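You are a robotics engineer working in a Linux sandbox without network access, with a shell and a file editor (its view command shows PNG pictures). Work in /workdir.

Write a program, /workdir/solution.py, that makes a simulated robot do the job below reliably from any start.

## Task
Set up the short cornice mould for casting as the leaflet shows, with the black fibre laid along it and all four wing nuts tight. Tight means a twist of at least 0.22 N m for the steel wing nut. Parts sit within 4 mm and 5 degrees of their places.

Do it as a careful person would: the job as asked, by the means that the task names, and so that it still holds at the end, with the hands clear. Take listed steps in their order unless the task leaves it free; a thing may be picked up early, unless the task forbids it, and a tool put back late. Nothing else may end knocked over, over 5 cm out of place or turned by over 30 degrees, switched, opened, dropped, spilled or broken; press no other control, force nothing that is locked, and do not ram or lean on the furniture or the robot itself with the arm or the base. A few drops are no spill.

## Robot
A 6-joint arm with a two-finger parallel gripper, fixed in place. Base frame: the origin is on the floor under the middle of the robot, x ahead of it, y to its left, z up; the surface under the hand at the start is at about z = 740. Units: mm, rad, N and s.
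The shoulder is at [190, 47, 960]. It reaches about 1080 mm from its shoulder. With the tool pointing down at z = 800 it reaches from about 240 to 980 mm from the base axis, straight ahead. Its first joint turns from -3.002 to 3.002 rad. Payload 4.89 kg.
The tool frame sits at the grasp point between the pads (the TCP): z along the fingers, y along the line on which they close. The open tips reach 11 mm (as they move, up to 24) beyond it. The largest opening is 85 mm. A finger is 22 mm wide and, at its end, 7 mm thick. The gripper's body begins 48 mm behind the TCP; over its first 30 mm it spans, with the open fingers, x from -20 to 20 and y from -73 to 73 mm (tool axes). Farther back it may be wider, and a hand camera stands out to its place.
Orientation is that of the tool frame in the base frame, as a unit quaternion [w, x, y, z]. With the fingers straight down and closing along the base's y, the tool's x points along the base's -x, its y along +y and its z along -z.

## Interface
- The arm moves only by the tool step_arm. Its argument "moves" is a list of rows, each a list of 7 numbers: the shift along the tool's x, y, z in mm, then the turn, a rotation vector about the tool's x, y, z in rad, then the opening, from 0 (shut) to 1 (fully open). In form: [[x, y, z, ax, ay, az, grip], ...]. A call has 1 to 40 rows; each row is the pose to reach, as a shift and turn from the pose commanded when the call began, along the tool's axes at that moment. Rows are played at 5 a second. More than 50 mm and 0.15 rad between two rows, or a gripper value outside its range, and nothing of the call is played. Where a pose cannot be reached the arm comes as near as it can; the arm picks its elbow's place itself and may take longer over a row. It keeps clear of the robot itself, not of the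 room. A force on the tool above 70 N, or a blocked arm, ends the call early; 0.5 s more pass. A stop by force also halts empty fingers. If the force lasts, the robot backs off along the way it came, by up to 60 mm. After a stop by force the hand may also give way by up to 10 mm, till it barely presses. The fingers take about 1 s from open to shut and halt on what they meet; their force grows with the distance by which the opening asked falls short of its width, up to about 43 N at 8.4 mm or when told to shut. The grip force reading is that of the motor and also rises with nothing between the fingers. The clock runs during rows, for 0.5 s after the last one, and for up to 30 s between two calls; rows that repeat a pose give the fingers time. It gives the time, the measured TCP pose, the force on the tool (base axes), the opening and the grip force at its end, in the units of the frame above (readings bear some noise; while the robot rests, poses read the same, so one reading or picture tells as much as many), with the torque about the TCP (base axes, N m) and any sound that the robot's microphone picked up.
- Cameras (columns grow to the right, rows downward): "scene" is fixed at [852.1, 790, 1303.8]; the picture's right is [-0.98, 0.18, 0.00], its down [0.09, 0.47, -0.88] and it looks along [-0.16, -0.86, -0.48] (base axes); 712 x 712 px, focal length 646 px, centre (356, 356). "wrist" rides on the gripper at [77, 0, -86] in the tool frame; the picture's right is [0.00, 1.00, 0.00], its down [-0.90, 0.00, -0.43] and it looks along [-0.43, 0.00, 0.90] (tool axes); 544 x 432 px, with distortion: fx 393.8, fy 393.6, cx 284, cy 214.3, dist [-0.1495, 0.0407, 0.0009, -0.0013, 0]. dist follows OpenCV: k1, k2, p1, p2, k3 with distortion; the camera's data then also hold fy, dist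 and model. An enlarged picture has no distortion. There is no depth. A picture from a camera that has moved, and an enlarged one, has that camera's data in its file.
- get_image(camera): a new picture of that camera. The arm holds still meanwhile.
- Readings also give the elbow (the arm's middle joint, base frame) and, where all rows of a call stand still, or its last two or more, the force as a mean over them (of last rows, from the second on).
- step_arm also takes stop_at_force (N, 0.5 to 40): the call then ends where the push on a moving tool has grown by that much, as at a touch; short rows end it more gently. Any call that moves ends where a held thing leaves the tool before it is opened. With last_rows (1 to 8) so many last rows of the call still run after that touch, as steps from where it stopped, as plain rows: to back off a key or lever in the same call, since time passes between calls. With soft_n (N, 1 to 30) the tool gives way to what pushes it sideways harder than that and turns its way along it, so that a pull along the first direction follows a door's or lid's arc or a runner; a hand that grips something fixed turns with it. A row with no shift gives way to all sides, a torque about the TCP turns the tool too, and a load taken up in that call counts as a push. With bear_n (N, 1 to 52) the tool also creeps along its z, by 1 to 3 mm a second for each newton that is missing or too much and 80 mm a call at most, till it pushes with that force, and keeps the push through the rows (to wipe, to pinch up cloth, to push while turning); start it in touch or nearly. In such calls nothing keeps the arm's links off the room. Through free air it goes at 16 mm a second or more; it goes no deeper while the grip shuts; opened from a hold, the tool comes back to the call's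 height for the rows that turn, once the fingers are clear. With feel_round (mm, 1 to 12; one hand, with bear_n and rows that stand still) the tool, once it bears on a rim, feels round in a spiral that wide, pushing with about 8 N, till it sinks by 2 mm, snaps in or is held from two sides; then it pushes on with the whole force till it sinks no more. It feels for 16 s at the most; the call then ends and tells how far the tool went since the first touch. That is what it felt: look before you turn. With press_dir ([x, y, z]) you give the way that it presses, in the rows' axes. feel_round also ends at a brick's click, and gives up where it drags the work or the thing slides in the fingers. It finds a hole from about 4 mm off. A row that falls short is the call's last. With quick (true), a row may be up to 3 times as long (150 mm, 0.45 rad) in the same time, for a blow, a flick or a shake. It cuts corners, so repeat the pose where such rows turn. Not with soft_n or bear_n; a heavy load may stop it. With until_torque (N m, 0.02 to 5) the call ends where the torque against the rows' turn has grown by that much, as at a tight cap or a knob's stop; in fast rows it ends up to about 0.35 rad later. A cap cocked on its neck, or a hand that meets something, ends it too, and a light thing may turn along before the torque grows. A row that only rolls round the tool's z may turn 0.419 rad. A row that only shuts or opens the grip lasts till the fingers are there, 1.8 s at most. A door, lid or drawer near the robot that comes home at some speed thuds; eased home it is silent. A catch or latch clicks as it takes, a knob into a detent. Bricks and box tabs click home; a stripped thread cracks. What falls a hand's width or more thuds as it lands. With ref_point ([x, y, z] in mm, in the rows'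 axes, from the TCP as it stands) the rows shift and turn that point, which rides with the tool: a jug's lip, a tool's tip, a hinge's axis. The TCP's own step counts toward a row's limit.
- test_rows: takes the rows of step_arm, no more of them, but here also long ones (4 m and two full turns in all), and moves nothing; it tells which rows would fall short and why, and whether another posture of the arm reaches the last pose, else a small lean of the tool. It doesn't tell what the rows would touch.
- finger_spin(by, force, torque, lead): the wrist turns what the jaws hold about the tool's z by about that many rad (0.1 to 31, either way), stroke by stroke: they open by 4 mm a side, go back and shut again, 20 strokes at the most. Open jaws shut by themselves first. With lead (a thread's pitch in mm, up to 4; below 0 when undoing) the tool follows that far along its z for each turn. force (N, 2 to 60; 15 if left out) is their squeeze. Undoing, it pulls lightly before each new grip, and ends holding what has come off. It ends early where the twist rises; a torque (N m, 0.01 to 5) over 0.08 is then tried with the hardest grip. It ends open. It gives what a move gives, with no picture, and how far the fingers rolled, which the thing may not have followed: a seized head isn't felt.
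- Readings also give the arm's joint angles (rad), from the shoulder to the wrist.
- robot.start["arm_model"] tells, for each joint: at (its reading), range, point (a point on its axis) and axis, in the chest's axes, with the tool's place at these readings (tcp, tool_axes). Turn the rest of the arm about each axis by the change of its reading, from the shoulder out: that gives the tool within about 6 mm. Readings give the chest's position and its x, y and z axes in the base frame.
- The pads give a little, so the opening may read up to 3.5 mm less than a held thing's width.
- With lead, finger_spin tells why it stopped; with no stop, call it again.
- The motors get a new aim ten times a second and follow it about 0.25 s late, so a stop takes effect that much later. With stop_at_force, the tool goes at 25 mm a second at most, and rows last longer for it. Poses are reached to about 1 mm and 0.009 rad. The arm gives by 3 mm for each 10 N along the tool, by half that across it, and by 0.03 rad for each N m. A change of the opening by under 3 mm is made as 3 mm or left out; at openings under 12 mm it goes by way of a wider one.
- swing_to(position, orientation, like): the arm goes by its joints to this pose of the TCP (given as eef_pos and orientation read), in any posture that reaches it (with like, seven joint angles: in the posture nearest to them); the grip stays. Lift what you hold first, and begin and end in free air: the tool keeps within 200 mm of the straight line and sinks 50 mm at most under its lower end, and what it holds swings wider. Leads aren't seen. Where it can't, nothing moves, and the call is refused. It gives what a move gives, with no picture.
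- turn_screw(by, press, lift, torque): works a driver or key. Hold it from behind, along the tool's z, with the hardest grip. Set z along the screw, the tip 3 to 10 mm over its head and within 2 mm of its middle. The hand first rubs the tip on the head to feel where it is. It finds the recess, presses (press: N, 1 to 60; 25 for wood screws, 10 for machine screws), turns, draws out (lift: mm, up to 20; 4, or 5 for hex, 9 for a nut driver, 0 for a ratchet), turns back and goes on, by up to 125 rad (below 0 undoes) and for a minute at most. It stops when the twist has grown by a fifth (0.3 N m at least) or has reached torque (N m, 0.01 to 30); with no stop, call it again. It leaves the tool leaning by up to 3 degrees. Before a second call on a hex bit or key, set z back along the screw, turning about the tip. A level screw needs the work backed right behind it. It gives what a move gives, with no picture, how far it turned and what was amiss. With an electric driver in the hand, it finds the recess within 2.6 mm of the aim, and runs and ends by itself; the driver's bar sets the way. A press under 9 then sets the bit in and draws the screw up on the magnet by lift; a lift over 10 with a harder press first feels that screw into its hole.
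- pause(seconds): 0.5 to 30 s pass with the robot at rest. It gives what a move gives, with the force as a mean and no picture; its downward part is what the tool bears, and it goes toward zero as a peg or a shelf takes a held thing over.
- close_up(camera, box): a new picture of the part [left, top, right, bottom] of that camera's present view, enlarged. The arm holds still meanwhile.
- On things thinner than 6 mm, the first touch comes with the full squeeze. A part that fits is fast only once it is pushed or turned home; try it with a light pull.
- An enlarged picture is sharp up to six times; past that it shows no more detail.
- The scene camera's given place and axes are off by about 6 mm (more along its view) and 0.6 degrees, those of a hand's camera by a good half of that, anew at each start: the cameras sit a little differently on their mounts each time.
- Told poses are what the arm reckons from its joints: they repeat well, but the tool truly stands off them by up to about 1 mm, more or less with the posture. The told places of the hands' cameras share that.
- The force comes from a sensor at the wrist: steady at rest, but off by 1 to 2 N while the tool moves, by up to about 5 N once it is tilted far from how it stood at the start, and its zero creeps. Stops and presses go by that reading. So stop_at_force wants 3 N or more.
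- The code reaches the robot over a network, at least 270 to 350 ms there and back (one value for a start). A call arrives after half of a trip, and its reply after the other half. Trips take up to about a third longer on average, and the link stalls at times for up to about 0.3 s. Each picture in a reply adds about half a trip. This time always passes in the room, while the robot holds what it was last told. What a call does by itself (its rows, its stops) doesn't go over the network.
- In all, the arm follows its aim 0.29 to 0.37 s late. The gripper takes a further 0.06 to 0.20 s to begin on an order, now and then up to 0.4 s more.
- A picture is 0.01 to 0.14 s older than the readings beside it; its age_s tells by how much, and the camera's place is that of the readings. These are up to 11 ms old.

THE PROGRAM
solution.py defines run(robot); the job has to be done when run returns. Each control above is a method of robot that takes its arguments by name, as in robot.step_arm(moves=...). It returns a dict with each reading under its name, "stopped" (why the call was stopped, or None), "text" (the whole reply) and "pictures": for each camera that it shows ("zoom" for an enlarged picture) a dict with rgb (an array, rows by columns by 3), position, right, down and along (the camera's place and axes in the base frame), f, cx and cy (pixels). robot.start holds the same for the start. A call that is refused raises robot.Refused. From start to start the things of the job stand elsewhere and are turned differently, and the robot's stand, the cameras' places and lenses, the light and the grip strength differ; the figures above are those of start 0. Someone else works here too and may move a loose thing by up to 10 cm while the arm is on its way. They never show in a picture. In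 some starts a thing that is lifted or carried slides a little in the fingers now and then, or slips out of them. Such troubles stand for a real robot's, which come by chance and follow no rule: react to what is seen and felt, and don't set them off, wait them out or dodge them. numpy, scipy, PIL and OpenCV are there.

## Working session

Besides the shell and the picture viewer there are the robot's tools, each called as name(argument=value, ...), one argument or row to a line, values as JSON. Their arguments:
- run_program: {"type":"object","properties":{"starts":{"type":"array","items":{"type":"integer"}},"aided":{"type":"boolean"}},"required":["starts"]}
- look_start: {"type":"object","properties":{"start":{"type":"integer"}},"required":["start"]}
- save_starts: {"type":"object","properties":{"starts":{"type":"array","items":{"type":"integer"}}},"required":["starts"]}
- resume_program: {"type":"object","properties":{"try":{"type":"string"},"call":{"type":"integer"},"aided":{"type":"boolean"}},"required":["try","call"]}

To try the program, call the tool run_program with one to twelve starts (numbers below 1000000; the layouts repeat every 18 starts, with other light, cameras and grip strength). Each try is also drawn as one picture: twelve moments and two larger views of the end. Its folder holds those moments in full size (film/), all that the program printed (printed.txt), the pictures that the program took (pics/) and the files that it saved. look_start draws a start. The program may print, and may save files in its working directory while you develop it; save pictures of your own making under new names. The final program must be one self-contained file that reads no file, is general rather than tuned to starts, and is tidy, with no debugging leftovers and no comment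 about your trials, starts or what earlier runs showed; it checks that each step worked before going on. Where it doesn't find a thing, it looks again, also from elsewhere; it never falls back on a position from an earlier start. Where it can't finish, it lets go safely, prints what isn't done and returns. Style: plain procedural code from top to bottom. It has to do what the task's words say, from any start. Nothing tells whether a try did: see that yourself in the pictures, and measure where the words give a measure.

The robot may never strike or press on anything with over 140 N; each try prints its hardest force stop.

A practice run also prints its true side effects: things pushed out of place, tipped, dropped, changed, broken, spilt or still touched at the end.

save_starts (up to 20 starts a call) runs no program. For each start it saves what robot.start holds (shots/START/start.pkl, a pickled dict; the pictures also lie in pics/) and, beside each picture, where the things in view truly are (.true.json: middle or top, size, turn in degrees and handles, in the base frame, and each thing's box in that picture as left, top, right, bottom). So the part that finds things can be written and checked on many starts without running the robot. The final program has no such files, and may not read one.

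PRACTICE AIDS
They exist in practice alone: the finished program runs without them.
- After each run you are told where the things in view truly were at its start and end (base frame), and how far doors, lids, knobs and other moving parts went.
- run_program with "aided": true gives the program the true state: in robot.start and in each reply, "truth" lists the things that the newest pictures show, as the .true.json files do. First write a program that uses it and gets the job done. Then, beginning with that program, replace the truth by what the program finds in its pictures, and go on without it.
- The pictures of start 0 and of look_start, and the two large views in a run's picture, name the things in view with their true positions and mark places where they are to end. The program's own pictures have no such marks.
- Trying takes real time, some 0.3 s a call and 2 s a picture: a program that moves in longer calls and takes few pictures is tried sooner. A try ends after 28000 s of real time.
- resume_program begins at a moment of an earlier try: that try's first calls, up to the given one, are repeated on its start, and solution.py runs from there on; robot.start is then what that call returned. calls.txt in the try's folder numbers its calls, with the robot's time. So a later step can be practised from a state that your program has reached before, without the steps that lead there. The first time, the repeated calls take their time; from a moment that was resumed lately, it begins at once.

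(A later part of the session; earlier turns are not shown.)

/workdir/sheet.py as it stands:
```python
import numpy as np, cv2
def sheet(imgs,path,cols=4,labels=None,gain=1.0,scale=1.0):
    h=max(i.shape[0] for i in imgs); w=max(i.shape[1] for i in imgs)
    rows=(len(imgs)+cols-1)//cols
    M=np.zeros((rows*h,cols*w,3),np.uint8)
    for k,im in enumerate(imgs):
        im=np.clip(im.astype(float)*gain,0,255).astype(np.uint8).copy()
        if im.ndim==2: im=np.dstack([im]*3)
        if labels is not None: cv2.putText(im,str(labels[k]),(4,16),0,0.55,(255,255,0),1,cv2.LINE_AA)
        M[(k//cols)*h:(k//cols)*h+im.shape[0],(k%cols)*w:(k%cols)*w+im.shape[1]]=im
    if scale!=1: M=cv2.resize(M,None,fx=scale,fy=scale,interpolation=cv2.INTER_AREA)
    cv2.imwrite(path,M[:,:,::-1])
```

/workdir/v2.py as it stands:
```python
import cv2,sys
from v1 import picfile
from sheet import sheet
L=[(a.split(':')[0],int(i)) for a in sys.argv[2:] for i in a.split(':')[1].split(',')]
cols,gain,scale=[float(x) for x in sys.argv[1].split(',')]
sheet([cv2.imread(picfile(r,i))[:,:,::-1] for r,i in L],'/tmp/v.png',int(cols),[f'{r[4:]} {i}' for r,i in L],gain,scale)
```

View /workdir/runs/046_start182/film.png

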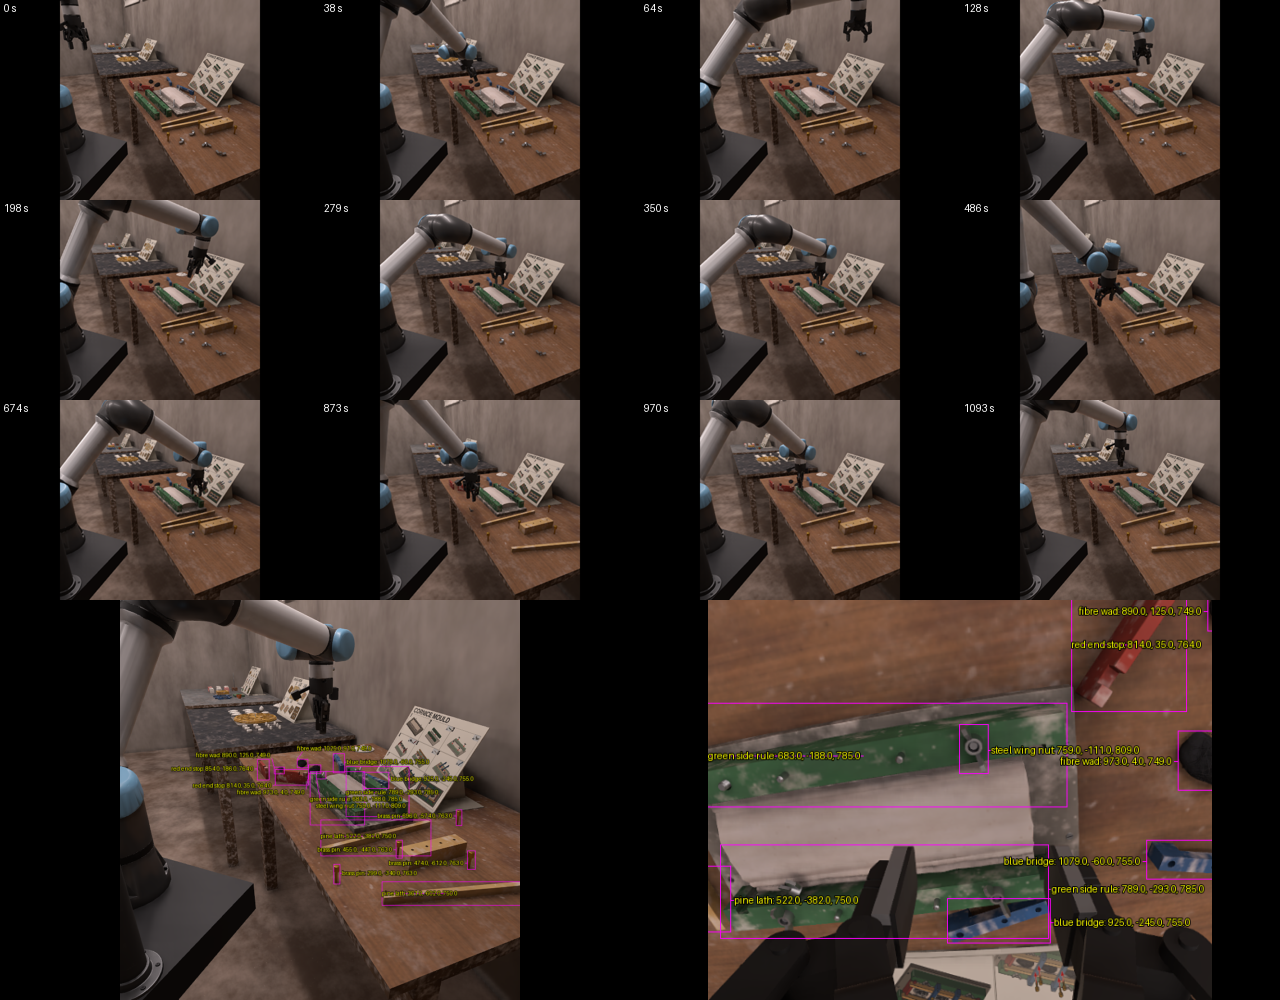

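```bash
cd /workdir && cat src/j_nut.py src/i_handle.py
```

```text
# ---------------------------------------------------------------- wing nuts

LEAD, WRIST_END, HUB, HUB_GRIP, SNUG, TIGHT = 1.25, 2.8, 14.0, 3.5, 0.15, 0.42


def nut_goals(cell, place, thing):
    """A nut that lies is first stood on a side rule; one that stands goes on its stud."""
    if not stands_up(thing):
        return stands(cell)
    return [(0, moved(seat(cell, place), (STUD_TOP - RULE_TOP) * EZ) @ spin(EZ, yaw)) for yaw in np.arange(4) * np.pi / 2]


def on_axis(cell, spot, roll):
    """The tool straight down at a spot, with the wrist at a given angle."""
    joints = solve(cell, frame(spot) @ DOWN, 0)
    return frame(spot) @ DOWN @ spin(EZ, roll - joints[5])


def roll_by(cell, angle, sink=0.0, step=0.4, **options):
    """Turn the tool about its own axis, or about that of the nut that it holds, while it sinks. Above zero tightens."""
    count = int(np.ceil(abs(angle) / step))
    axis = inverse(cell.grasp) @ DOWN if cell.held else np.eye(4)
    poses = [moved(cell.aim @ axis @ spin(EZ, angle * k / count) @ inverse(axis), -sink * k / count * EZ)
             for k in range(1, count + 1)]
    done = True
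    for first in range(0, count, int(3 / step)):
        done = done and play(cell, poses[first:first + int(3 / step)], **options)
    return done


def start_thread(cell, place):
    """Set the held nut on its stud and turn it till it has caught; returns whether it has."""
    top = moved(seat(cell, place), (STUD_TOP - RULE_TOP) * EZ)
    goal = on_axis(cell, carry(top, cell.grasp[2, 3] * EZ), -WRIST_END) @ inverse(cell.grasp)
    goal = frame(top[:3, 3]) @ spin(EZ, heading(goal[:3, 0]))
    if not bring(cell, goal, 30):
        return False
    for attempt in range(4):
        go(cell, moved(goal, 6 * EZ) @ cell.grasp, step=12)
        if not holding(cell):
            return False
        if cell.grasp[2, 2] > -0.995 or cell.gripped - cell.width > 1.3:
            break
        aside = 0.7 * bool(attempt) * turn(EZ * 2.1 * attempt) @ EX
        trim(cell, moved(goal, 6 * EZ + aside) @ cell.grasp, inverse(cell.grasp)[:3, 3])
        print('    nut over', (inverse(top) @ cell.tool @ inverse(cell.grasp))[:3, 3], 'j6', cell.joints[5])  #dbg
        free = cell.force
        lower(cell, goal, -4, 3)
        for _ in range(3):
            if cell.force[2] - free[2] < 1.8:
                play(cell, [moved(cell.aim, -EZ)] * 3)
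        print('    pressed', height_over(cell, goal), cell.force - free)  #dbg
        if roll_by(cell, 2 * WRIST_END, 2 * WRIST_END * LEAD / (2 * np.pi), 0.13, until_torque=0.2):
            play(cell, [cell.aim] * 2)
            print('    turned', (inverse(top) @ cell.tool @ inverse(cell.grasp))[:3, 3], cell.force - free, cell.moment)  #dbg
            for lift in (2, 1, 1):
                play(cell, [moved(cell.aim, lift * EZ)] * 3)
                print('    pull', height_over(cell, goal), cell.force - free)  #dbg
                if free[2] - cell.force[2] > 2.5:
                    play(cell, [frame(cell.tool[:3, 3] - EZ, cell.aim[:3, :3])] * 2)
                    return True
        print('    not caught', cell.stopped)  #dbg
        roll_by(cell, -WRIST_END - cell.joints[5], -2, 0.13)
    rise(cell)
    return False


def grip_hub(cell, thing):
    """Roll the open hand back and shut it on a nut's hub, with the wings between the pads; returns whether it holds."""
    lowest_roll = -WRIST_END + 0.1
    tool = moved(thing.pose @ DOWN, (HUB_GRIP + tip(HUB)) * EZ)
    roll = lowest_roll + (solve(cell, tool, 0)[5] - lowest_roll) % np.pi
    jaws(cell, 48)
    roll_by(cell, roll - cell.joints[5])
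    trim(cell, frame(tool[:3, 3], cell.aim[:3, :3]))
    cell.untwisted = cell.moment[2]
    play(cell, [cell.aim] * 2, 0)
    print('    hub', cell.width, 'j6', round(cell.joints[5], 2), 'tips', round(cell.tool[2, 3] - tip(HUB) - thing.pose[2, 3], 1), cell.force, cell.moment)  #dbg
    return abs(cell.width - HUB) < 4


def see_nut(cell, thing):
    """Measure how high a nut sits on its stud and how it is turned; returns whether it is there."""
    view = look(cell, outer_points(thing), 10)
    fits = [fit(SHAPES["nut"], thing.pose @ spin(EZ, yaw), [view], (0.5, 0.5, 1, 0, 0, 0.3), (3, 2, 1, 0.6))
            for yaw in np.arange(8) * np.pi / 8]
    pose, share, _ = max(fits, key=lambda option: option[1])
    print('    see nut', round(share, 2), (inverse(thing.pose) @ pose)[:3, 3], 1000 * turn_of(inverse(thing.pose) @ pose))  #dbg
    if share > 0.5:
        thing.pose = frame(np.r_[thing.pose[:2, 3], pose[2, 3]], pose[:3, :3])
    return share > 0.5


def tighten(cell):
    """Turn on in small steps till the twist is reached or the grip gives; returns the greatest twist."""
    twist = most = cell.moment[2] - cell.untwisted
    while most - 0.1 < twist < TIGHT and cell.joints[5] < WRIST_END + 0.1 and abs(cell.width - HUB) < 4:
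        play(cell, [cell.aim @ spin(EZ, np.clip(0.7 * (TIGHT - twist), 0.05, 0.12))] * 2)
        twist = cell.moment[2] - cell.untwisted
        most = max(most, twist)
        print('      tighten', round(twist, 3), round(cell.joints[5], 2), cell.width)  #dbg
    return most


def run_down(cell, place, thing):
    """Turn a nut down its stud, half a turn at a time, and tighten it; returns whether it is tight."""
    home = seat(cell, place)[:3, 3]
    for _ in range(16):
        if not grip_hub(cell, thing):
            return False
        roll = cell.joints[5]
        twist = 0.0 if roll_by(cell, WRIST_END - roll, 0, 0.2, until_torque=SNUG) else tighten(cell)
        turned = cell.joints[5] - roll
        thing.pose = thing.pose @ spin(EZ, -turned)
        thing.pose[2, 3] = max(home[2], thing.pose[2, 3] - turned * LEAD / (2 * np.pi))
        print('    stroke', round(turned, 2), 'z', round(thing.pose[2, 3] - home[2], 1), 'twist', round(twist, 3), round(cell.moment[2] - cell.untwisted, 3), cell.force)  #dbg
        if twist >= TIGHT - 0.06:
            return True
    return False


def screw_home(cell, place):
    """Run a nut that has caught down its stud; returns whether it is tight and seen to sit on the rule."""
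    thing, home = place.thing, seat(cell, place)[:3, 3]
    over = on_axis(cell, thing.pose[:3, 3] + 60 * EZ, -WRIST_END)
    if apart(cell.aim, over)[0] > 45 and not travel(cell, over, 48):
        return False
    tight = run_down(cell, place, thing)
    jaws(cell, 48)
    go(cell, moved(cell.aim, 35 * EZ), step=12)
    if see_nut(cell, thing):
        return tight and thing.pose[2, 3] < home[2] + 2.5
    if look_again(cell, thing) and np.linalg.norm(thing.pose[:2, 3] - home[:2]) < 3 and stands_up(thing):
        thing.pose = frame(np.r_[home[:2], thing.pose[2, 3]]) @ spin(EZ, heading(thing.pose[:3, 0]))
    else:
        thing.placed, place.thing = False, None
    return False


def fasten(cell, place):
    """Get a wing nut on to its stud and tight."""
    if not cell.before:
        record_mould(cell)
    for _ in range(10):
        if place.thing:
            if screw_home(cell, place):
                return True
            continue
        if not take(cell, "nut", lambda thing: nut_goals(cell, place, thing)):
            return False
        thing = cell.held
        if not stands_up(thing):
            if set_down(cell, stands(cell)):
                spot = np.r_[thing.pose[:2, 3], cell.bed.pose[2, 3] + RULE_TOP]
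                thing.pose, thing.odd = frame(spot) @ spin(EZ, heading(thing.pose[:3, 0])), True
        elif start_thread(cell, place):
            spot = seat(cell, place)[:3, 3] + (STUD_TOP - RULE_TOP - 1.1) * EZ
            thing.pose = frame(spot) @ spin(EZ, heading((cell.tool @ inverse(cell.grasp))[:3, 0]))
            cell.held, thing.placed, place.thing = None, True, thing
        if cell.held:
            park(cell)
    return False

# ---------------------------------------------------------------- picking and placing

WAD_GRIP = 27.0


def pick(cell, plan):
    """Take a thing as planned and lift it; returns whether it is in the hand."""
    thing, grasp = plan.thing, plan.grasp
    print('  pick', thing.kind, 'cost', round(plan.cost, 1), 'at', (inverse(cell.bed.pose) @ thing.pose)[:3, 3], 'open', plan.opening, 'lean', round(grasp.lean, 2), 'G', grasp.pose[:3, 3], grasp.pose[:3, 2])  #dbg
    planned, views = thing.pose, []
    if thing.kind == "pin" and visit(cell, middle(thing), 200, lean=-0.25):
        views = [look(cell, outer_points(thing), 12)] * 2
    hover, _ = approach(cell, thing, closing_pose(cell, thing, grasp), plan.opening)
    if not travel(cell, hover, plan.opening):
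        return retire(cell, thing)
    wide = look(cell)
    lost = strays(cell, wide, thing)
    if not lost and not refit(cell, thing, views + [wide if thing.kind in ("rule", "lath") else look(cell, outer_points(thing))]):
        lost = [thing]
    for other in lost:
        look_again(cell, other)
    if lost or apart(planned, thing.pose)[1] > 0.3:
        return False
    tool = closing_pose(cell, thing, grasp)
    thing.tried.append(tool)
    hover, near = approach(cell, thing, tool, plan.opening)
    if not go(cell, near, step=20):
        return retire(cell, thing)
    trim(cell, near, (0, 0, 40))
    arrived = go(cell, moved(cell.aim, tool[:3, 3] - near[:3, 3]), stop_at_force=5)
    print('    down', arrived, (inverse(tool) @ cell.tool)[:3, 3], cell.force)  #dbg
    if not arrived and apart(cell.tool, tool)[0] > 2.5:
        go(cell, near)
        return retire(cell, thing)
    jaws(cell, WAD_GRIP if thing.kind == "wad" else 0)
    print('    shut', cell.width, cell.squeeze, cell.force)  #dbg
    least = cell.opening + 2 if grasp.rough or thing.kind == "wad" else grasp.width - 6
    if not least < cell.width < grasp.width + (12 if grasp.rough else 4):
        jaws(cell, plan.opening)
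        go(cell, near)
        return retire(cell, thing)
    held = grasp.pose if grasp.lean else inverse(thing.pose) @ cell.tool
    cell.held, cell.gripped = thing, cell.width
    cell.grasp = held if grasp.rough else squared(held, grasp.pose)
    learn_depth(cell)
    if not go(cell, moved(cell.aim, 15 * EZ), step=5, stop_at_force=20) and gripping(cell):
        print('    STUCK', cell.force)  #dbg
        let_go(cell, thing.pose)
        return retire(cell, thing)
    rise(cell)
    return holding(cell)


def squared(held, planned):
    """The grasp once the pads have centred the thing and turned it flat against them."""
    change = inverse(planned) @ held
    return planned @ frame(change[:3, 3] * (1, 0, 1), turn(turn_of(change) * EY))


def retire(cell, thing):
    """After a failed approach: find the thing anew."""
    print('    retire', cell.stopped)  #dbg
    look_again(cell, thing)
    return False


def gripping(cell):
    return cell.width > max(cell.gripped - 6, cell.opening + 1.5)


def holding(cell, view=None):
    """Check the grasp. A thing that has turned in the fingers is put down; one that has slipped out is looked for."""
    thing = cell.held
    thing.pose = cell.tool @ inverse(cell.grasp)
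    if gripping(cell):
        measure_grasp(cell, view)
        return True
    jaws(cell, cell.opening)
    print('    LOST', thing.kind, cell.width, (inverse(cell.bed.pose) @ thing.pose)[:3, 3])  #dbg
    if cell.width > cell.opening + 2:
        cell.gripped = cell.width
        rise(cell)
        park(cell)
    else:
        cell.held, cell.shaken = None, True
        thing.pose = moved(thing.pose, EZ * (cell.table - outer_points(thing)[:, 2].min()))
        look_again(cell, thing)
    return False


def bring(cell, goal, height):
    """Carry the held thing to a height over a goal; returns whether it got there."""
    for _ in range(3):
        arrived = travel(cell, above(cell, goal @ cell.grasp, height))
        if not holding(cell):
            return False
        if arrived:
            return True
        height += 25
    return False


def let_go(cell, pose):
    """Open the fingers a little and draw them off a thing that rests at a pose."""
    thing = cell.held
    jaws(cell, cell.gripped + (13 if thing.kind == "wad" else 9))
    thing.pose, thing.examined, cell.held = pose, False, None
    hover, near = approach(cell, thing, cell.aim, cell.opening)
    play(cell, line(cell.aim, near, 10) + line(near, hover, 20) + [hover])


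def set_down(cell, goals):
    """Put the held thing down at the best of some poses; returns whether it got there."""
    thing = cell.held
    choice = best_goal(cell, thing.kind, cell.grasp, cell.gripped, goals, surroundings(cell, floor=-3))
    if choice is None:
        return False
    goal = choice[1]
    if not bring(cell, goal, max(30, cell.table + CRUISE - lowest(solids(goal, SHAPES[thing.kind]["boxes"])))):
        return False
    go(cell, moved(goal @ cell.grasp, 10 * EZ), step=15)
    if not holding(cell):
        return False
    if thing.kind in BARS:
        trim(cell, moved(goal @ cell.grasp, 6 * EZ))
    lower(cell, goal, 0.3, 3)
    let_go(cell, frame(np.r_[(cell.tool @ inverse(cell.grasp))[:2, 3], goal[2, 3]], goal[:3, :3]))
    return True


def park(cell):
    """Put the held thing on a free spot of the table, or, failing that, down where it is."""
    thing = cell.held
    parked = any(set_down(cell, goals) or not cell.held for goals in parking(cell, thing))
    if not parked:
        go(cell, moved(cell.aim, -250 * EZ), step=5, stop_at_force=4)
        let_go(cell, cell.tool @ inverse(cell.grasp))
    if not thing.examined and (thing.kind in ("nut", "pin") or not parked):
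        look_again(cell, thing)


def plan_fetch(cell, thing):
    return next(filter(None, (plan_pick(cell, thing, goals, True) for goals in parking(cell, thing))), None)


def without(cell, things):
    """The cell as it would be with some things gone."""
    return SimpleNamespace(**{**vars(cell), "things": [one for one in cell.things if all(one is not gone for gone in things)]})


def obstacle(cell, thing, cost):
    """A loose neighbour without which a thing could be taken at less than some cost, if there is one."""
    near = [(gap(bulk(thing), bulk(other), 150), other) for other in cell.things
            if other.kind in ENTRY and other is not thing and not other.placed]
    for distance, other in sorted(near, key=lambda pair: pair[0])[:4]:
        plan = distance < 150 and plan_pick(without(cell, [other]), thing, fetching=True)
        if plan and plan.cost < cost:
            return other
    return None


def fetch(cell, thing, make_room=True):
    """Carry a thing to where it is easier to take, after what is in the way; returns whether there was a way to do that."""
    plan = plan_fetch(cell, thing)
    if make_room and (plan is None or plan.cost > FETCH + 8):
        other = obstacle(cell, thing, plan.cost - 2 if plan else np.inf)
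        if other and fetch(cell, other, False):
            plan = plan_fetch(cell, thing)
    print('  fetch', thing.kind, bool(plan))  #dbg
    if plan and pick(cell, plan):
        park(cell)
    return plan is not None


def take(cell, kind, goals):
    """Get a loose thing of a kind into the hand, held so that it can be let go at one of the goals.

    One that has been moved or dropped comes first, as it may lie in the way.
    """
    for _ in range(16):
        loose = [thing for thing in cell.things if thing.kind == kind and not thing.placed]
        if not loose:
            if not look_again(cell, new_thing(cell, kind, cell.bed.pose @ shift(0, 0, -PLATE))):
                return False
            continue
        for group in ([thing for thing in loose if thing.odd], loose):
            plans = [plan for plan in (plan_pick(cell, thing, goals(thing)) for thing in group) if plan]
            if plans and pick(cell, min(plans, key=lambda plan: plan.cost)):
                return True
            if plans or any(fetch(cell, thing) for thing in group):
                break
        else:
            return False
    return False


def align(cell, place, height):
    """Hold the thing at a height over its seat, as measured in one picture with what it is to rest on."""
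    thing = cell.held
    for _ in range(2):
        tool = moved(seat(cell, place), height * EZ) @ cell.grasp
        go(cell, tool, step=15)
        thing.pose = cell.tool @ inverse(cell.grasp)
        view = look(cell, np.vstack([outer_points(thing), carry(seat(cell, place), (0, 0, 20))]), 20)
        if not holding(cell, view):
            return False
        for under in [under.thing for under, _ in place.rests]:
            pose, share, _ = fit(SHAPES[under.kind], under.pose, [view], (0.4, 0.4, 0.2, 0, 0, 0.002), (1.5, 0.8),
                                 blockers(cell, under))
            print('    under', under.kind, round(share, 2), (inverse(under.pose) @ pose)[:3, 3])  #dbg
            if share > 0.6:
                under.pose = pose
        distance, angle = apart(tool, moved(seat(cell, place), height * EZ) @ cell.grasp)
        if distance < 2 and angle < 0.02:
            break
    trim(cell, moved(seat(cell, place), height * EZ) @ cell.grasp, inverse(cell.grasp)[:3, 3])
    print('    aligned', (inverse(seat(cell, place)) @ cell.tool @ inverse(cell.grasp))[:3, 3], 1000 * turn_of(inverse(seat(cell, place)) @ cell.tool @ inverse(cell.grasp)))  #dbg
    return True


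def height_over(cell, goal):
    return (cell.tool @ inverse(cell.grasp))[2, 3] - goal[2, 3]


def lower(cell, goal, height, force):
    """Lower the held thing till it is at a height over a goal, or touches; returns how high it then is."""
    go(cell, moved(cell.aim, (height - height_over(cell, goal)) * EZ), step=2.5, stop_at_force=force)
    print('    lower', height, (inverse(goal) @ cell.tool @ inverse(cell.grasp))[:3, 3], cell.force, cell.moment, bool(cell.stopped))  #dbg
    return height_over(cell, goal)


def insert(cell, place):
    """Put the held thing into its seat; returns whether it was let go there."""
    thing, entry = cell.held, ENTRY[place.kind]
    choice = best_goal(cell, thing.kind, cell.grasp, cell.gripped, variants(thing.kind, seat(cell, place)), surroundings(cell))
    if choice is None:
        return False
    cell.grasp = inverse(seat(cell, place)) @ choice[1] @ cell.grasp
    if not bring(cell, seat(cell, place), entry + 35):
        return False
    for _ in range(3):
        if not align(cell, place, entry + 7):
            return False
        goal, upright = seat(cell, place), cell.aim[:3, :3]
        room = place_cost(cell, thing.kind, cell.grasp, cell.gripped, goal, surroundings(cell))
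        if room is None:
            break
        height = lower(cell, goal, room[1] - 1.5 * (room[1] == 0), 3.5)
        if not gripping(cell):
            return holding(cell)
        if entry and height > max(entry - 5, room[1] + 2):
            play(cell, [cell.aim] * 3, bear_n=6, feel_round=3, press_dir=(-cell.aim[2, :3]).tolist())
            print('    felt', (inverse(goal) @ cell.tool @ inverse(cell.grasp))[:3, 3], cell.force, cell.text[-300:].split('\n')[-1])  #dbg
            go(cell, frame(cell.tool[:3, 3], upright))
            if not holding(cell):
                return False
            height = max(carry(thing.pose, [x * EX for _, x in place.rests] + [0 * EX])[:, 2]) - goal[2, 3]
        if entry and room[1] + 2 < height < entry - 3:
            height = lower(cell, goal, room[1], 7)
        if not entry or height < max(room[1] + 2.5, entry - 25):
            let_go(cell, goal)
            return True
        go(cell, frame(cell.tool[:3, 3] + (entry + 7 - height) * EZ, upright), step=8)
    rise(cell)
    return False


def seated(cell, place, thing, slack=1.0):
    """Whether a thing is at its place. A wad's height is hard to tell."""
    error = inverse(cell.bed.pose @ place.pose) @ nearest_variant(thing.kind, thing.pose, cell.bed.pose @ place.pose)
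    offset = error[:3, 3] * (1, 1, 0.3 if thing.kind == "wad" else 1)
    return np.linalg.norm(offset) < 3.2 * slack and abs(heading(error[:3, 0])) < 0.06 * slack and error[2, 2] > 0.98


def inspect(cell, place, thing, slack=1.0):
    """Measure a thing at its place; returns whether it sits there."""
    thing.pose = nearest_variant(thing.kind, thing.pose, cell.bed.pose @ place.pose)
    views = [look(cell, outer_points(thing), 15)]
    if visit(cell, middle(thing), 300 if thing.kind in ("rule", "lath") else 190, lean=0.3):
        views.append(look(cell, outer_points(thing), 15))
    give = (3, 3, 1, 0.1, 0.05, 0.1) if thing.kind == "wad" else (3, 1.5, 0.4, 0.01, 0.002, 0.01)
    pose, share, _ = fit(SHAPES[thing.kind], thing.pose, views, give, (5, 3, 2, 1), blockers(cell, thing))
    if share < 0.85 and thing.kind != "wad":
        raised, better, _ = fit(SHAPES[thing.kind], moved(thing.pose, 5 * EZ), views, (3, 2, 6, 0.03, 0.05, 0.01),
                                (9, 5, 3, 2, 1), blockers(cell, thing))
        print('    raised', round(share, 2), round(better, 2), (inverse(cell.bed.pose @ place.pose) @ raised)[:3, 3])  #dbg
        if better > share + 0.08:
            pose, share = raised, better
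    error = inverse(cell.bed.pose @ place.pose) @ pose  #dbg
    print('    inspect', place.name, round(share, 2), error[:3, 3], np.degrees(turn_of(error)))  #dbg
    if share > 0.7:
        thing.pose = grooved(cell, pose, views, thing) if thing.kind == "rule" else pose
    elif look_again(cell, thing):
        thing.pose = nearest_variant(thing.kind, thing.pose, cell.bed.pose @ place.pose)
    else:
        return False
    return seated(cell, place, thing, slack)


def fill(cell, place):
    """Get a thing to its place, trying again where that fails."""
    for _ in range(6):
        if not take(cell, place.kind, lambda thing: variants(place.kind, seat(cell, place))):
            return False
        thing = cell.held
        if not insert(cell, place) and cell.held:
            park(cell)
        elif seated(cell, place, thing, 2) and inspect(cell, place, thing):
            thing.placed, place.thing = True, thing
            return True
        thing.odd = True
    return False
```

```bash
cd /workdir && ls runs/046_start182/pics | grep png | awk -F_ '{printf "%s ", $1}' ; echo; grep -n close_up runs/046_start182/calls.txt | awk '{printf "%s ", $1}' | sed 's/[0-9]*://g'; cat v1.py; ls runs/046_start182/film
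```

```text
000 000 003 005 006 009 010 012 013 016 017 019 020 023 024 027 028 030 032 034 037 039 042 044 047 050 052 055 057 060 067 070 072 077 080 082 089 092 094 100 103 106 108 110 113 115 117 120 122 123 130 133 136 138 144 145 151 155 157 159 237 240 241 245 248 250 253 258 259 263 266 271 273 275 277 279 282 284 286 288 290 293 295 297 299 301 304 305 309 312 314 316 322 323 327 330 332 334 414 416 417 421 424 428 430 432 435 437 439 441 447 449 452 459 460 467 470 472 474 481 483 485 487 489 491 493 494 498 502 504 506 581 
2 4 5 7 8 10 11 13 14 16 17 19 20 22 23 25 26 28 30 32 34 36 38 40 42 44 46 48 54 56 58 62 64 66 72 74 76 81 84 86 88 90 92 94 96 98 100 101 107 110 112 114 119 120 126 129 131 133 203 205 206 210 213 215 217 222 223 227 230 234 236 238 240 242 244 246 248 250 252 254 256 258 260 262 264 265 269 272 274 276 281 282 286 289 291 293 368 370 371 375 378 382 384 386 388 390 392 394 400 402 404 411 412 419 422 424 426 432 434 436 438 440 442 444 445 449 452 454 456 528 import sys,cv2,glob
from sheet import sheet
def picfile(run,call):
    calls=[int(l.split()[0]) for l in open(f'runs/{run}/calls.txt') if 'close_up' in l]
    files=sorted(glob.glob(f'runs/{run}/pics/*_zoom.png'),key=lambda f:int(f.split('/')[-1].split('_')[0]))
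    return files[calls.index(int(call))-len(calls)]
if __name__=='__main__':
    run=sys.argv[1]; ids=sys.argv[2].split(','); cols=int(sys.argv[3]) if len(sys.argv)>3 else 3
    sheet([cv2.imread(picfile(run,i))[:,:,::-1] for i in ids],'/tmp/v.png',cols,ids,float(sys.argv[4]) if len(sys.argv)>4 else 1.6,float(sys.argv[5]) if len(sys.argv)>5 else 0.8)
00_0s.png
01_38s.png
02_64s.png
03_128s.png
04_198s.png
05_279s.png
06_350s.png
07_486s.png
08_674s.png
09_873s.png
10_970s.png
11_1093s.png
```

```bash
cd /workdir && python3 v2.py 5,1.5,0.42 046_start182:203,205,206,210,213,215,217,222,223,227,230,234,236,238,240,242,244,246,248,250,252,254,256,258,260 && python3 -c "
from PIL import Image; print(Image.open('/tmp/v.png').size)"
```

```text
(1142, 914)
```

View /tmp/v.png

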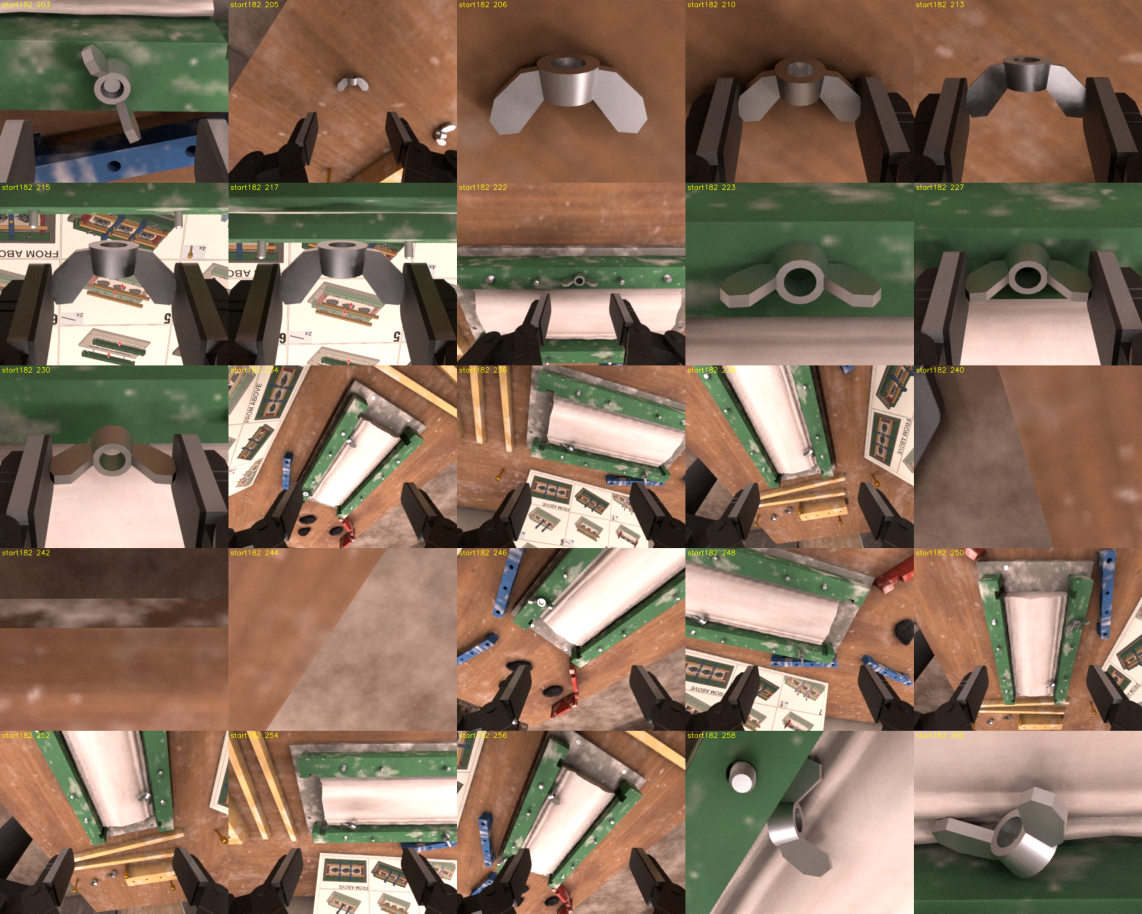

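```bash
cd /workdir && python3 v2.py 5,1.5,0.42 046_start182:262,264,265,269,272,274,276,281,282,286,368,370,371,375,378,382,384,386,388,390,392,394,400,402,404 && cp /tmp/v.png /tmp/v1.png; cat src/g_plan.py
```

```text
# ---------------------------------------------------------------- planning grasps
# A grasp is the tool's pose in the frame of the thing that it holds.

# How far a thing is guided by its seat, and how much of that it may slide down by itself.
ENTRY = {"rule": STUD_TOP, "stop": RULE_TOP, "wad": 0, "lath": 12, "bridge": 12, "pin": 32, "nut": 0}
SLIDE = {"rule": 14, "stop": 16, "wad": 4, "lath": 4, "bridge": 4, "pin": 8, "nut": 0}
PITCHES = (0, -10, 10, -20, 20, -30, 30, -40, 40, -45, 45, -50, 50)
LEANS = (0, -8, 8, -17, 17, -28, 28, -38, 38)
FETCH = 10
# A bar's width, its lower and upper face, the heights and spots at which it is pinched, and the cost of a spot.
BARS = {"rule": (30, 0, 42, (19, 25), (0, -15, 15, -30, 30), 0.1),
        "stop": (12, 0, 48, (29, 35), (0, -12, 12, -24, 24), 0.05),
        "lath": (14, 0, 20, (4, 9), range(-160, 161, 20), 0.025),
        "bridge": (18, 16, 30, (13.5, 19), range(-75, 76, 15), 0.05)}


def hold(cost, base, width, pitches=PITCHES, leans=(0,), rough=False):
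    """Where a thing can be pinched: base is the frame of the finger tips' lowest point.

    A hold that costs FETCH or more only serves to get the thing to a better spot or pose.
    In a rough one the thing may turn as the fingers shut.
    """
    return SimpleNamespace(cost=cost, base=base, width=width, pitches=pitches, leans=leans, rough=rough)


def bar_holds(thing):
    width, low, high, levels, spots, rate = BARS[thing.kind]
    holds = [hold(abs(x) * rate + abs(z - levels[0]) / 4, shift(x, 0, z), width, leans=LEANS) for z in levels for x in spots]
    for quarter in range(4) if thing.odd else ():
        across, deep = (high - low, width) if quarter % 2 else (width, high - low)
        top = shift(0, 0, (low + high) / 2) @ spin(EX, quarter * np.pi / 2) @ shift(0, 0, deep / 2)
        holds += [hold(FETCH + abs(x) * rate + 40 / bite, shift(x, 0, 0) @ top @ shift(0, 0, -bite), across,
                       leans=LEANS[:5])
                  for x in spots for bite in min(deep - 1.5, 23) * np.array([1, 0.75, 0.45])
                  if (thing.pose @ top)[2, 2] > -0.3]
    return holds


def stands_up(thing):
    return thing.pose[2, 2] > 0.97


def nut_holds(thing):
    """Across the tips of the wings."""
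    if stands_up(thing):
        return [hold(0, shift(0, 0, 7) @ spin(EZ, np.pi / 2), 41, (0,))]
    if abs(thing.pose[2, 0]) > 0.45:
        return []
    bottom = carry(thing.pose, skin("nut"))[:, 2].min() - 0.8
    level = frame(np.r_[carry(thing.pose, WING_TIPS.mean(0))[:2], bottom]) @ spin(EZ, heading(thing.pose[:3, 0]) + np.pi / 2)
    return [hold(abs(x) / 10 + up / 3, inverse(thing.pose) @ level @ shift(x, 0, tips_gap(thing) + up), 41)
            for x in (0, -4.5, 4.5, -8.5, 8.5) for up in (0, 2.5, 6, 10)]


def tips_gap(thing):
    """How far the finger tips stay off the table; they must brush it to get hold of a wing that lies on it."""
    if thing.kind != "nut":
        return 1.2
    low = carry(thing.pose, WING_TIPS)[:, 2].min() - carry(thing.pose, skin("nut"))[:, 2].min()
    return float(np.clip(low - 5, -1.0, 1.2))


def rough_holds(thing):
    """From above, for a small thing that lies anyhow. The farther it must turn between the pads, the worse.

    A wad is squeezed out of the pads unless they meet it where it is widest.
    """
    points, holds, soft = carry(thing.pose, skin(thing.kind)), [], thing.kind == "wad"
    along = heading(thing.pose[:3, 2 if thing.kind == "pin" else 0])
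    narrowest = min(np.ptp(points @ turn(EZ * (along + yaw)) @ EY) for yaw in (0, np.pi / 2))
    for yaw in np.arange(12) * np.pi / 12:
        slant = abs(np.sin(2 * yaw)) * (np.ptp(points @ turn(EZ * (along + yaw)) @ EY) - narrowest + 6) / 4
        for aside in (0, -6, 6) + (-12, 12) * soft:
            level = frame(points.mean(0)) @ spin(EZ, along + yaw) @ shift(aside, 0, 0)
            local = carry(inverse(level), points)
            brims = abs(local[[local[:, 1].argmin(), local[:, 1].argmax()], 0])
            cost = FETCH + slant + abs(aside) / 4 + soft * np.maximum(0, brims - 9).sum() / 2
            local = local[abs(local[:, 0]) < 12]
            low, high = local.min(0) - 0.8, local.max(0) + 0.8
            for share in (0.1, 0.35, 0.55):
                base = level @ shift(0, (low[1] + high[1]) / 2, low[2] + share * (high[2] - low[2]))
                holds.append(hold(cost + 6 * share, inverse(thing.pose) @ base, high[1] - low[1], rough=True))
    return holds


def holds(thing):
    if thing.kind in BARS:
        return bar_holds(thing)
    if thing.kind == "pin":
        return rough_holds(thing) + [hold(0.3 * (low - 34), shift(0, 0, low) @ spin(EZ, yaw), 14, PITCHES + (-62, 62))
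                                     for low in (34, 38) for yaw in np.arange(24) * np.pi / 24 + heading(thing.pose[2])]
    return rough_holds(thing) + (nut_holds(thing) if thing.kind == "nut" else [hold(0, shift(-9, 0, 2.5), 40)])


def bite(points, width):
    """How deep within the pads' edges a thing's outermost points come, given in the tool's frame."""
    x, y, z = points.T
    depths = np.minimum(11 - abs(x), tip(min(width, 41)) - z)
    return min(depths[side * y > width / 2 - 4].max(initial=-20) for side in SIDES)


def grasps(thing, fetching):
    """All ways to take a thing from above, the best first. A hand that leans across a bar rolls it into its pads."""
    options = []
    for spot in [spot for spot in holds(thing) if fetching or spot.cost < FETCH]:
        for pitch in np.radians(spot.pitches):
            rise = 7 * np.cos(pitch) + 11 * abs(np.sin(pitch))
            pose = spot.base @ shift(0, 0, rise) @ DOWN @ spin(EY, pitch) @ shift(0, 0, 7 - tip(spot.width))
            cost = spot.cost + 2 * abs(pitch)
            if spot.rough or thing.kind == "nut":
                depth = bite(carry(inverse(pose), skin(thing.kind) if spot.rough else WING_TIPS), spot.width)
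                cost += 1.5 * max(0, 6 - depth) if thing.kind == "wad" else 10 / depth if depth > 1.2 else np.inf
            if cost < np.inf and (thing.pose @ pose)[2, 2] < -0.4:
                options += [SimpleNamespace(cost=cost + 1.5 * bool(lean) + 4 * abs(lean), pose=pose @ half, lean=lean,
                                            width=spot.width, rough=spot.rough)
                            for half in (np.eye(4), HALF_TURN) for lean in np.radians(spot.leans)]
    return sorted(options, key=lambda option: option.cost)


HALF_TURN = spin(EZ, np.pi)


def closing_pose(cell, thing, grasp):
    """Where the tool shuts for a grasp, with the finger tips kept off the table."""
    reach = tip(grasp.width) - 8
    tool = thing.pose @ grasp.pose @ shift(0, 0, reach) @ spin(EX, grasp.lean) @ shift(0, 0, -reach)
    pads = solids(tool, hand_boxes(grasp.width + 14 * bool(grasp.lean))[5:])
    return moved(tool, EZ * max(0, cell.table + tips_gap(thing) - lowest(pads)))


def above(cell, tool, height):
    """The tool raised, and drawn toward the robot where its reach calls for that."""
    inward = unit((cell.pivots[0] - tool[:3, 3]) * (1, 1, 0))
    poses = [moved(tool, height * EZ + pull * inward) for pull in (0, 10, 20, 35, 60, 100)]
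    return next((pose for pose in poses if solve(cell, pose, 0.7) is not None), poses[-1])


def approach(cell, thing, tool, opening):
    """The poses by which the tool comes in: above all that stands on the table, then just short of the thing."""
    if thing.kind in BARS and abs(thing.pose[2, 0]) > 0.7:
        return above(cell, tool @ shift(0, 0, -90), 25), tool @ shift(0, 0, -75)
    low = lowest(solids(tool, hand_boxes(opening)[5:]))
    top = carry(thing.pose, corners(SHAPES[thing.kind]["boxes"]))[..., 2].max() - 12 * (thing.kind == "rule")
    near = tool @ shift(0, 0, -(top + 6 - low) / max(-tool[2, 2], 0.5))
    return above(cell, near, max(25, cell.table + CRUISE - top - 6)), near


def pick_cost(cell, thing, tool, width, others):
    """The cost of coming in to a pose, and the best opening for that; None where it can't be done."""
    joints = solve(cell, tool)
    if joints is None or clearance(cell, tool, width + 5, others, joints) < 0.8:
        return None
    hover, near = approach(cell, thing, tool, width)
    if any(solve(cell, pose, 0.3) is None for pose in (hover, near, moved(tool, 15 * EZ))):
        return None
    if clearance(cell, tool, width, slab(cell.table), joints) < tips_gap(thing) - 0.3:
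        return None
    own, best = bulk(thing), (0.8, None)
    for opening in np.minimum(85, width + np.array([20, 16, 12, 9, 7, 5])):
        inner = gap(solids(tool, hand_boxes(opening)), own)
        outer = min(clearance(cell, pose, opening, others, joints) for pose in (tool, blend(tool, near, 0.5), near, hover))
        if min(inner, outer) > best[0]:
            best = min(inner, outer), opening
        if outer > inner:
            break
    return best[1] and (8 / best[0] + 2 * (1 + tool[2, 2]) + 0.02 * abs(joints[5] - cell.joints[5]), best[1])


def place_cost(cell, kind, grasp, width, goal, others):
    """The cost of letting a thing go at a goal, and how far above it; None where it can't be done."""
    tool = goal @ grasp
    joints = solve(cell, tool)
    if joints is None or solve(cell, moved(tool, EZ * (ENTRY[kind] + 50)), 0.7) is None:
        return None
    for slide in np.arange(0, SLIDE[kind] + 1, 2):
        room = min(clearance(cell, moved(tool, EZ * (slide + d)), width + 7, others, joints) for d in (0, 20))
        if room > 1:
            return 1 / room + 0.05 * slide + 0.01 * abs(joints[5]), slide
    return None


def steep_goals(kind, grasp, goals):
    """The goals at which the hand would still point down well enough."""
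    least = 0.05 if kind == "nut" else 0.4
    return [(cost, goal) for cost, goal in goals if goal[2, :3] @ grasp[:3, 2] < -least]


def best_goal(cell, kind, grasp, width, goals, others):
    """Of goals with their costs, the one at which a held thing is best let go: cost, goal, slide."""
    best = None
    for cost, goal in sorted(steep_goals(kind, grasp, goals), key=lambda option: option[0]):
        if best and cost + 0.3 > best[0] and cost > 0:
            break
        result = place_cost(cell, kind, grasp, width, goal, others)
        if result and (best is None or cost + result[0] < best[0]):
            best = cost + result[0], goal, result[1]
    return best


def plan_pick(cell, thing, goals=None, fetching=False):
    """The best way to take a thing so that it can be let go at one of the goals, if there are any."""
    others, best = surroundings(cell, thing, floor=-3), None
    for grasp in grasps(thing, fetching):
        if best and grasp.cost + 1 > best.cost:
            break
        if goals is not None and not steep_goals(thing.kind, grasp.pose, goals):
            continue
        tool = closing_pose(cell, thing, grasp)
        held = grasp.pose if grasp.lean else inverse(thing.pose) @ tool
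        raised = apart(held, grasp.pose)[0]
        taking = raised < 7 and pick_cost(cell, thing, tool, grasp.width, others[:-1])
        if not taking:
            continue
        cost = grasp.cost + taking[0] + 0.2 * raised + 3 * sum(
            distance < 6 and angle < 0.15 for distance, angle in (apart(tool, other) for other in thing.tried))
        if goals and (best is None or cost < best.cost):
            placing = best_goal(cell, thing.kind, held, grasp.width, goals, others)
            cost += placing[0] if placing else np.inf
        if cost < (best.cost if best else np.inf):
            best = SimpleNamespace(cost=cost, thing=thing, grasp=grasp, opening=taking[1])
    return best


def free_spots(cell, thing, ways):
    """The best poses on the table, with their costs, at which a thing rests in one of some ways with room all round.

    The top of a bar is not to face away from the robot, as the hand could not get at it there.
    """
    others = np.concatenate([surroundings(cell, thing)[:-1], solids(cell.bed.pose, box(230, 130, 60)[None])])
    boxes, spots = SHAPES[thing.kind]["boxes"], []
    for way in ways:
        rest = resting(thing.kind, way)[0]
        for spot in chart(cell.bed.pose @ shift(0, -50, -PLATE), (560, 160), 40).points.reshape(-1, 3):
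            outward = (spot - cell.pivots[0]) * (1, 1, 0)
            for yaw in np.arange(12) * np.pi / 6 if 480 < np.linalg.norm(outward) < 800 else ():
                pose = frame(spot) @ spin(EZ, yaw) @ rest
                if thing.kind in BARS and pose[:3, 2] @ unit(outward) > 0.3:
                    continue
                room = gap(solids(pose, boxes), others, 80)
                x, y, z = abs(carry(inverse(cell.bed.pose) @ pose, corners(boxes)) + PLATE * EZ).max((0, 1))
                if room > 25 and x < 590 and y < 235:
                    brink = max(0, z + 40 - min(650 - x, 270 - y))
                    spots.append(((80 - room) / 10 + brink / 25 + np.linalg.norm(spot - thing.pose[:3, 3]) / 300, pose))
    spots = sorted(spots, key=lambda option: option[0])[:60 * len(ways)]
    return [(0.1 + cost - spots[0][0], pose) for cost, pose in spots]


def parking(cell, thing):
    """Lists of free spots for a thing, the most useful first.

    A bar that has fallen over is stood on its end, to be taken by its other faces; a pin on its head is toppled.
    """
    now = frame(axes=thing.pose[:3, :3])
    if thing.kind in BARS:
        choices = [[np.eye(4)], [spin(EY, side * np.pi / 2) for side in SIDES], [spin(EX, k * np.pi / 2) for k in (1, 2, 3)]]
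    elif thing.kind == "pin" and now[2, 2] < -0.5:
        choices = [[spin(axis, side) @ now for axis in (EX, EY) for side in SIDES]]
    else:
        choices = [[np.eye(4)]] if thing.kind == "wad" or now[2, 2] > 0.9 else []
    return (free_spots(cell, thing, ways) for ways in choices + [[now]])


def variants(kind, pose):
    """The poses in which a thing fills the same place, each with no cost."""
    return [(0, pose @ spin(EZ, 2 * np.pi * k / SYMMETRY[kind])) for k in range(SYMMETRY[kind])]


def stands(cell):
    """Poses, with their costs, from which a wing nut that is let go comes to stand on a side rule.

    With the wings across the rule, the fingers can reach down on both sides of it.
    """
    spots = [(0, yaw, abs(yaw)) for yaw in (0, -0.4, 0.4)] + [
        (x, side * np.pi / 2, 1.5) for side in SIDES for x in (0, 141 * side)]
    return [(cost + abs(lean - 0.35) + 2 * (side > 0),
             cell.bed.pose @ shift(x, side * STUD_Y, RULE_TOP + 7.5 * np.sin(lean)) @ spin(EZ, yaw + flip)
             @ spin(EX, lean * (1 if flip else -1)))
            for side in SIDES for x, yaw, cost in spots for flip in (0, np.pi) for lean in np.radians([5, 17, 28])]


# ---------------------------------------------------------------- the mould

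CORE_TOP = 31.5


def mould():
    """The places in the leaflet's order. Each names the places that it rests on, and where along it."""
    def place(name, kind, pose, *rests):
        return SimpleNamespace(name=name, kind=kind, pose=pose, rests=rests, thing=None, done=False)

    across = spin(EZ, np.pi / 2)
    hands, depths = {-1: "left", 1: "right"}, {-1: "near", 1: "far"}
    rules = {b: place(f"{depths[b]} side rule", "rule", shift(0, b * STUD_Y, 0) @ spin(EZ, np.pi * (b > 0)))
             for b in (1, -1)}
    nuts = [place(f"{depths[b]} {hands[a]} wing nut", "nut", shift(a * STUD_X, b * STUD_Y, RULE_TOP))
            for b in (1, -1) for a in SIDES]
    stops = {a: place(f"{hands[a]} end stop", "stop", shift(a * GROOVE_X, 0, 0) @ across,
                      *[(rules[b], b * 63) for b in SIDES]) for a in SIDES}
    wads = [place(f"{name} fibre wad", "wad", shift(x, 0, CORE_TOP))
            for name, x in (("left", -100), ("middle", 0), ("right", 100))]
    laths = [place(f"{depths[b]} lath", "lath", shift(0, b * NOTCH_Y, NOTCH_Z),
                   *[(stops[a], a * GROOVE_X) for a in SIDES]) for b in (1, -1)]
    bridges = {a: place(f"{hands[a]} bridge", "bridge", shift(a * PEG_X, 0, RULE_TOP) @ across,
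                        *[(rules[b], b * STUD_Y) for b in SIDES]) for a in SIDES}
    pins = [place(f"{depths[b]} {hands[a]} pin", "pin", shift(a * PEG_X, b * PIN_Y, RULE_TOP + BRIDGE_TOP - 32),
                  (bridges[a], 0)) for a in SIDES for b in (1, -1)]
    return [*rules.values(), *nuts, *stops.values(), *wads, *laths, *bridges.values(), *pins]


def seat(cell, place):
    """Where a place really is: it goes with the things that it rests on."""
    drawn = cell.bed.pose @ place.pose
    if not place.rests:
        return drawn
    ends = carry(drawn, [x * EX for _, x in place.rests])
    real = np.array([carry(under.thing.pose @ inverse(cell.bed.pose @ under.pose), end)
                     for (under, _), end in zip(place.rests, ends)])
    yaw = wrap(heading(real[-1] - real[0]) - heading(ends[-1] - ends[0]))
    return frame(drawn[:3, 3] + (real - ends).mean(0) * (1, 1, 0), turn(EZ * yaw) @ drawn[:3, :3])
```

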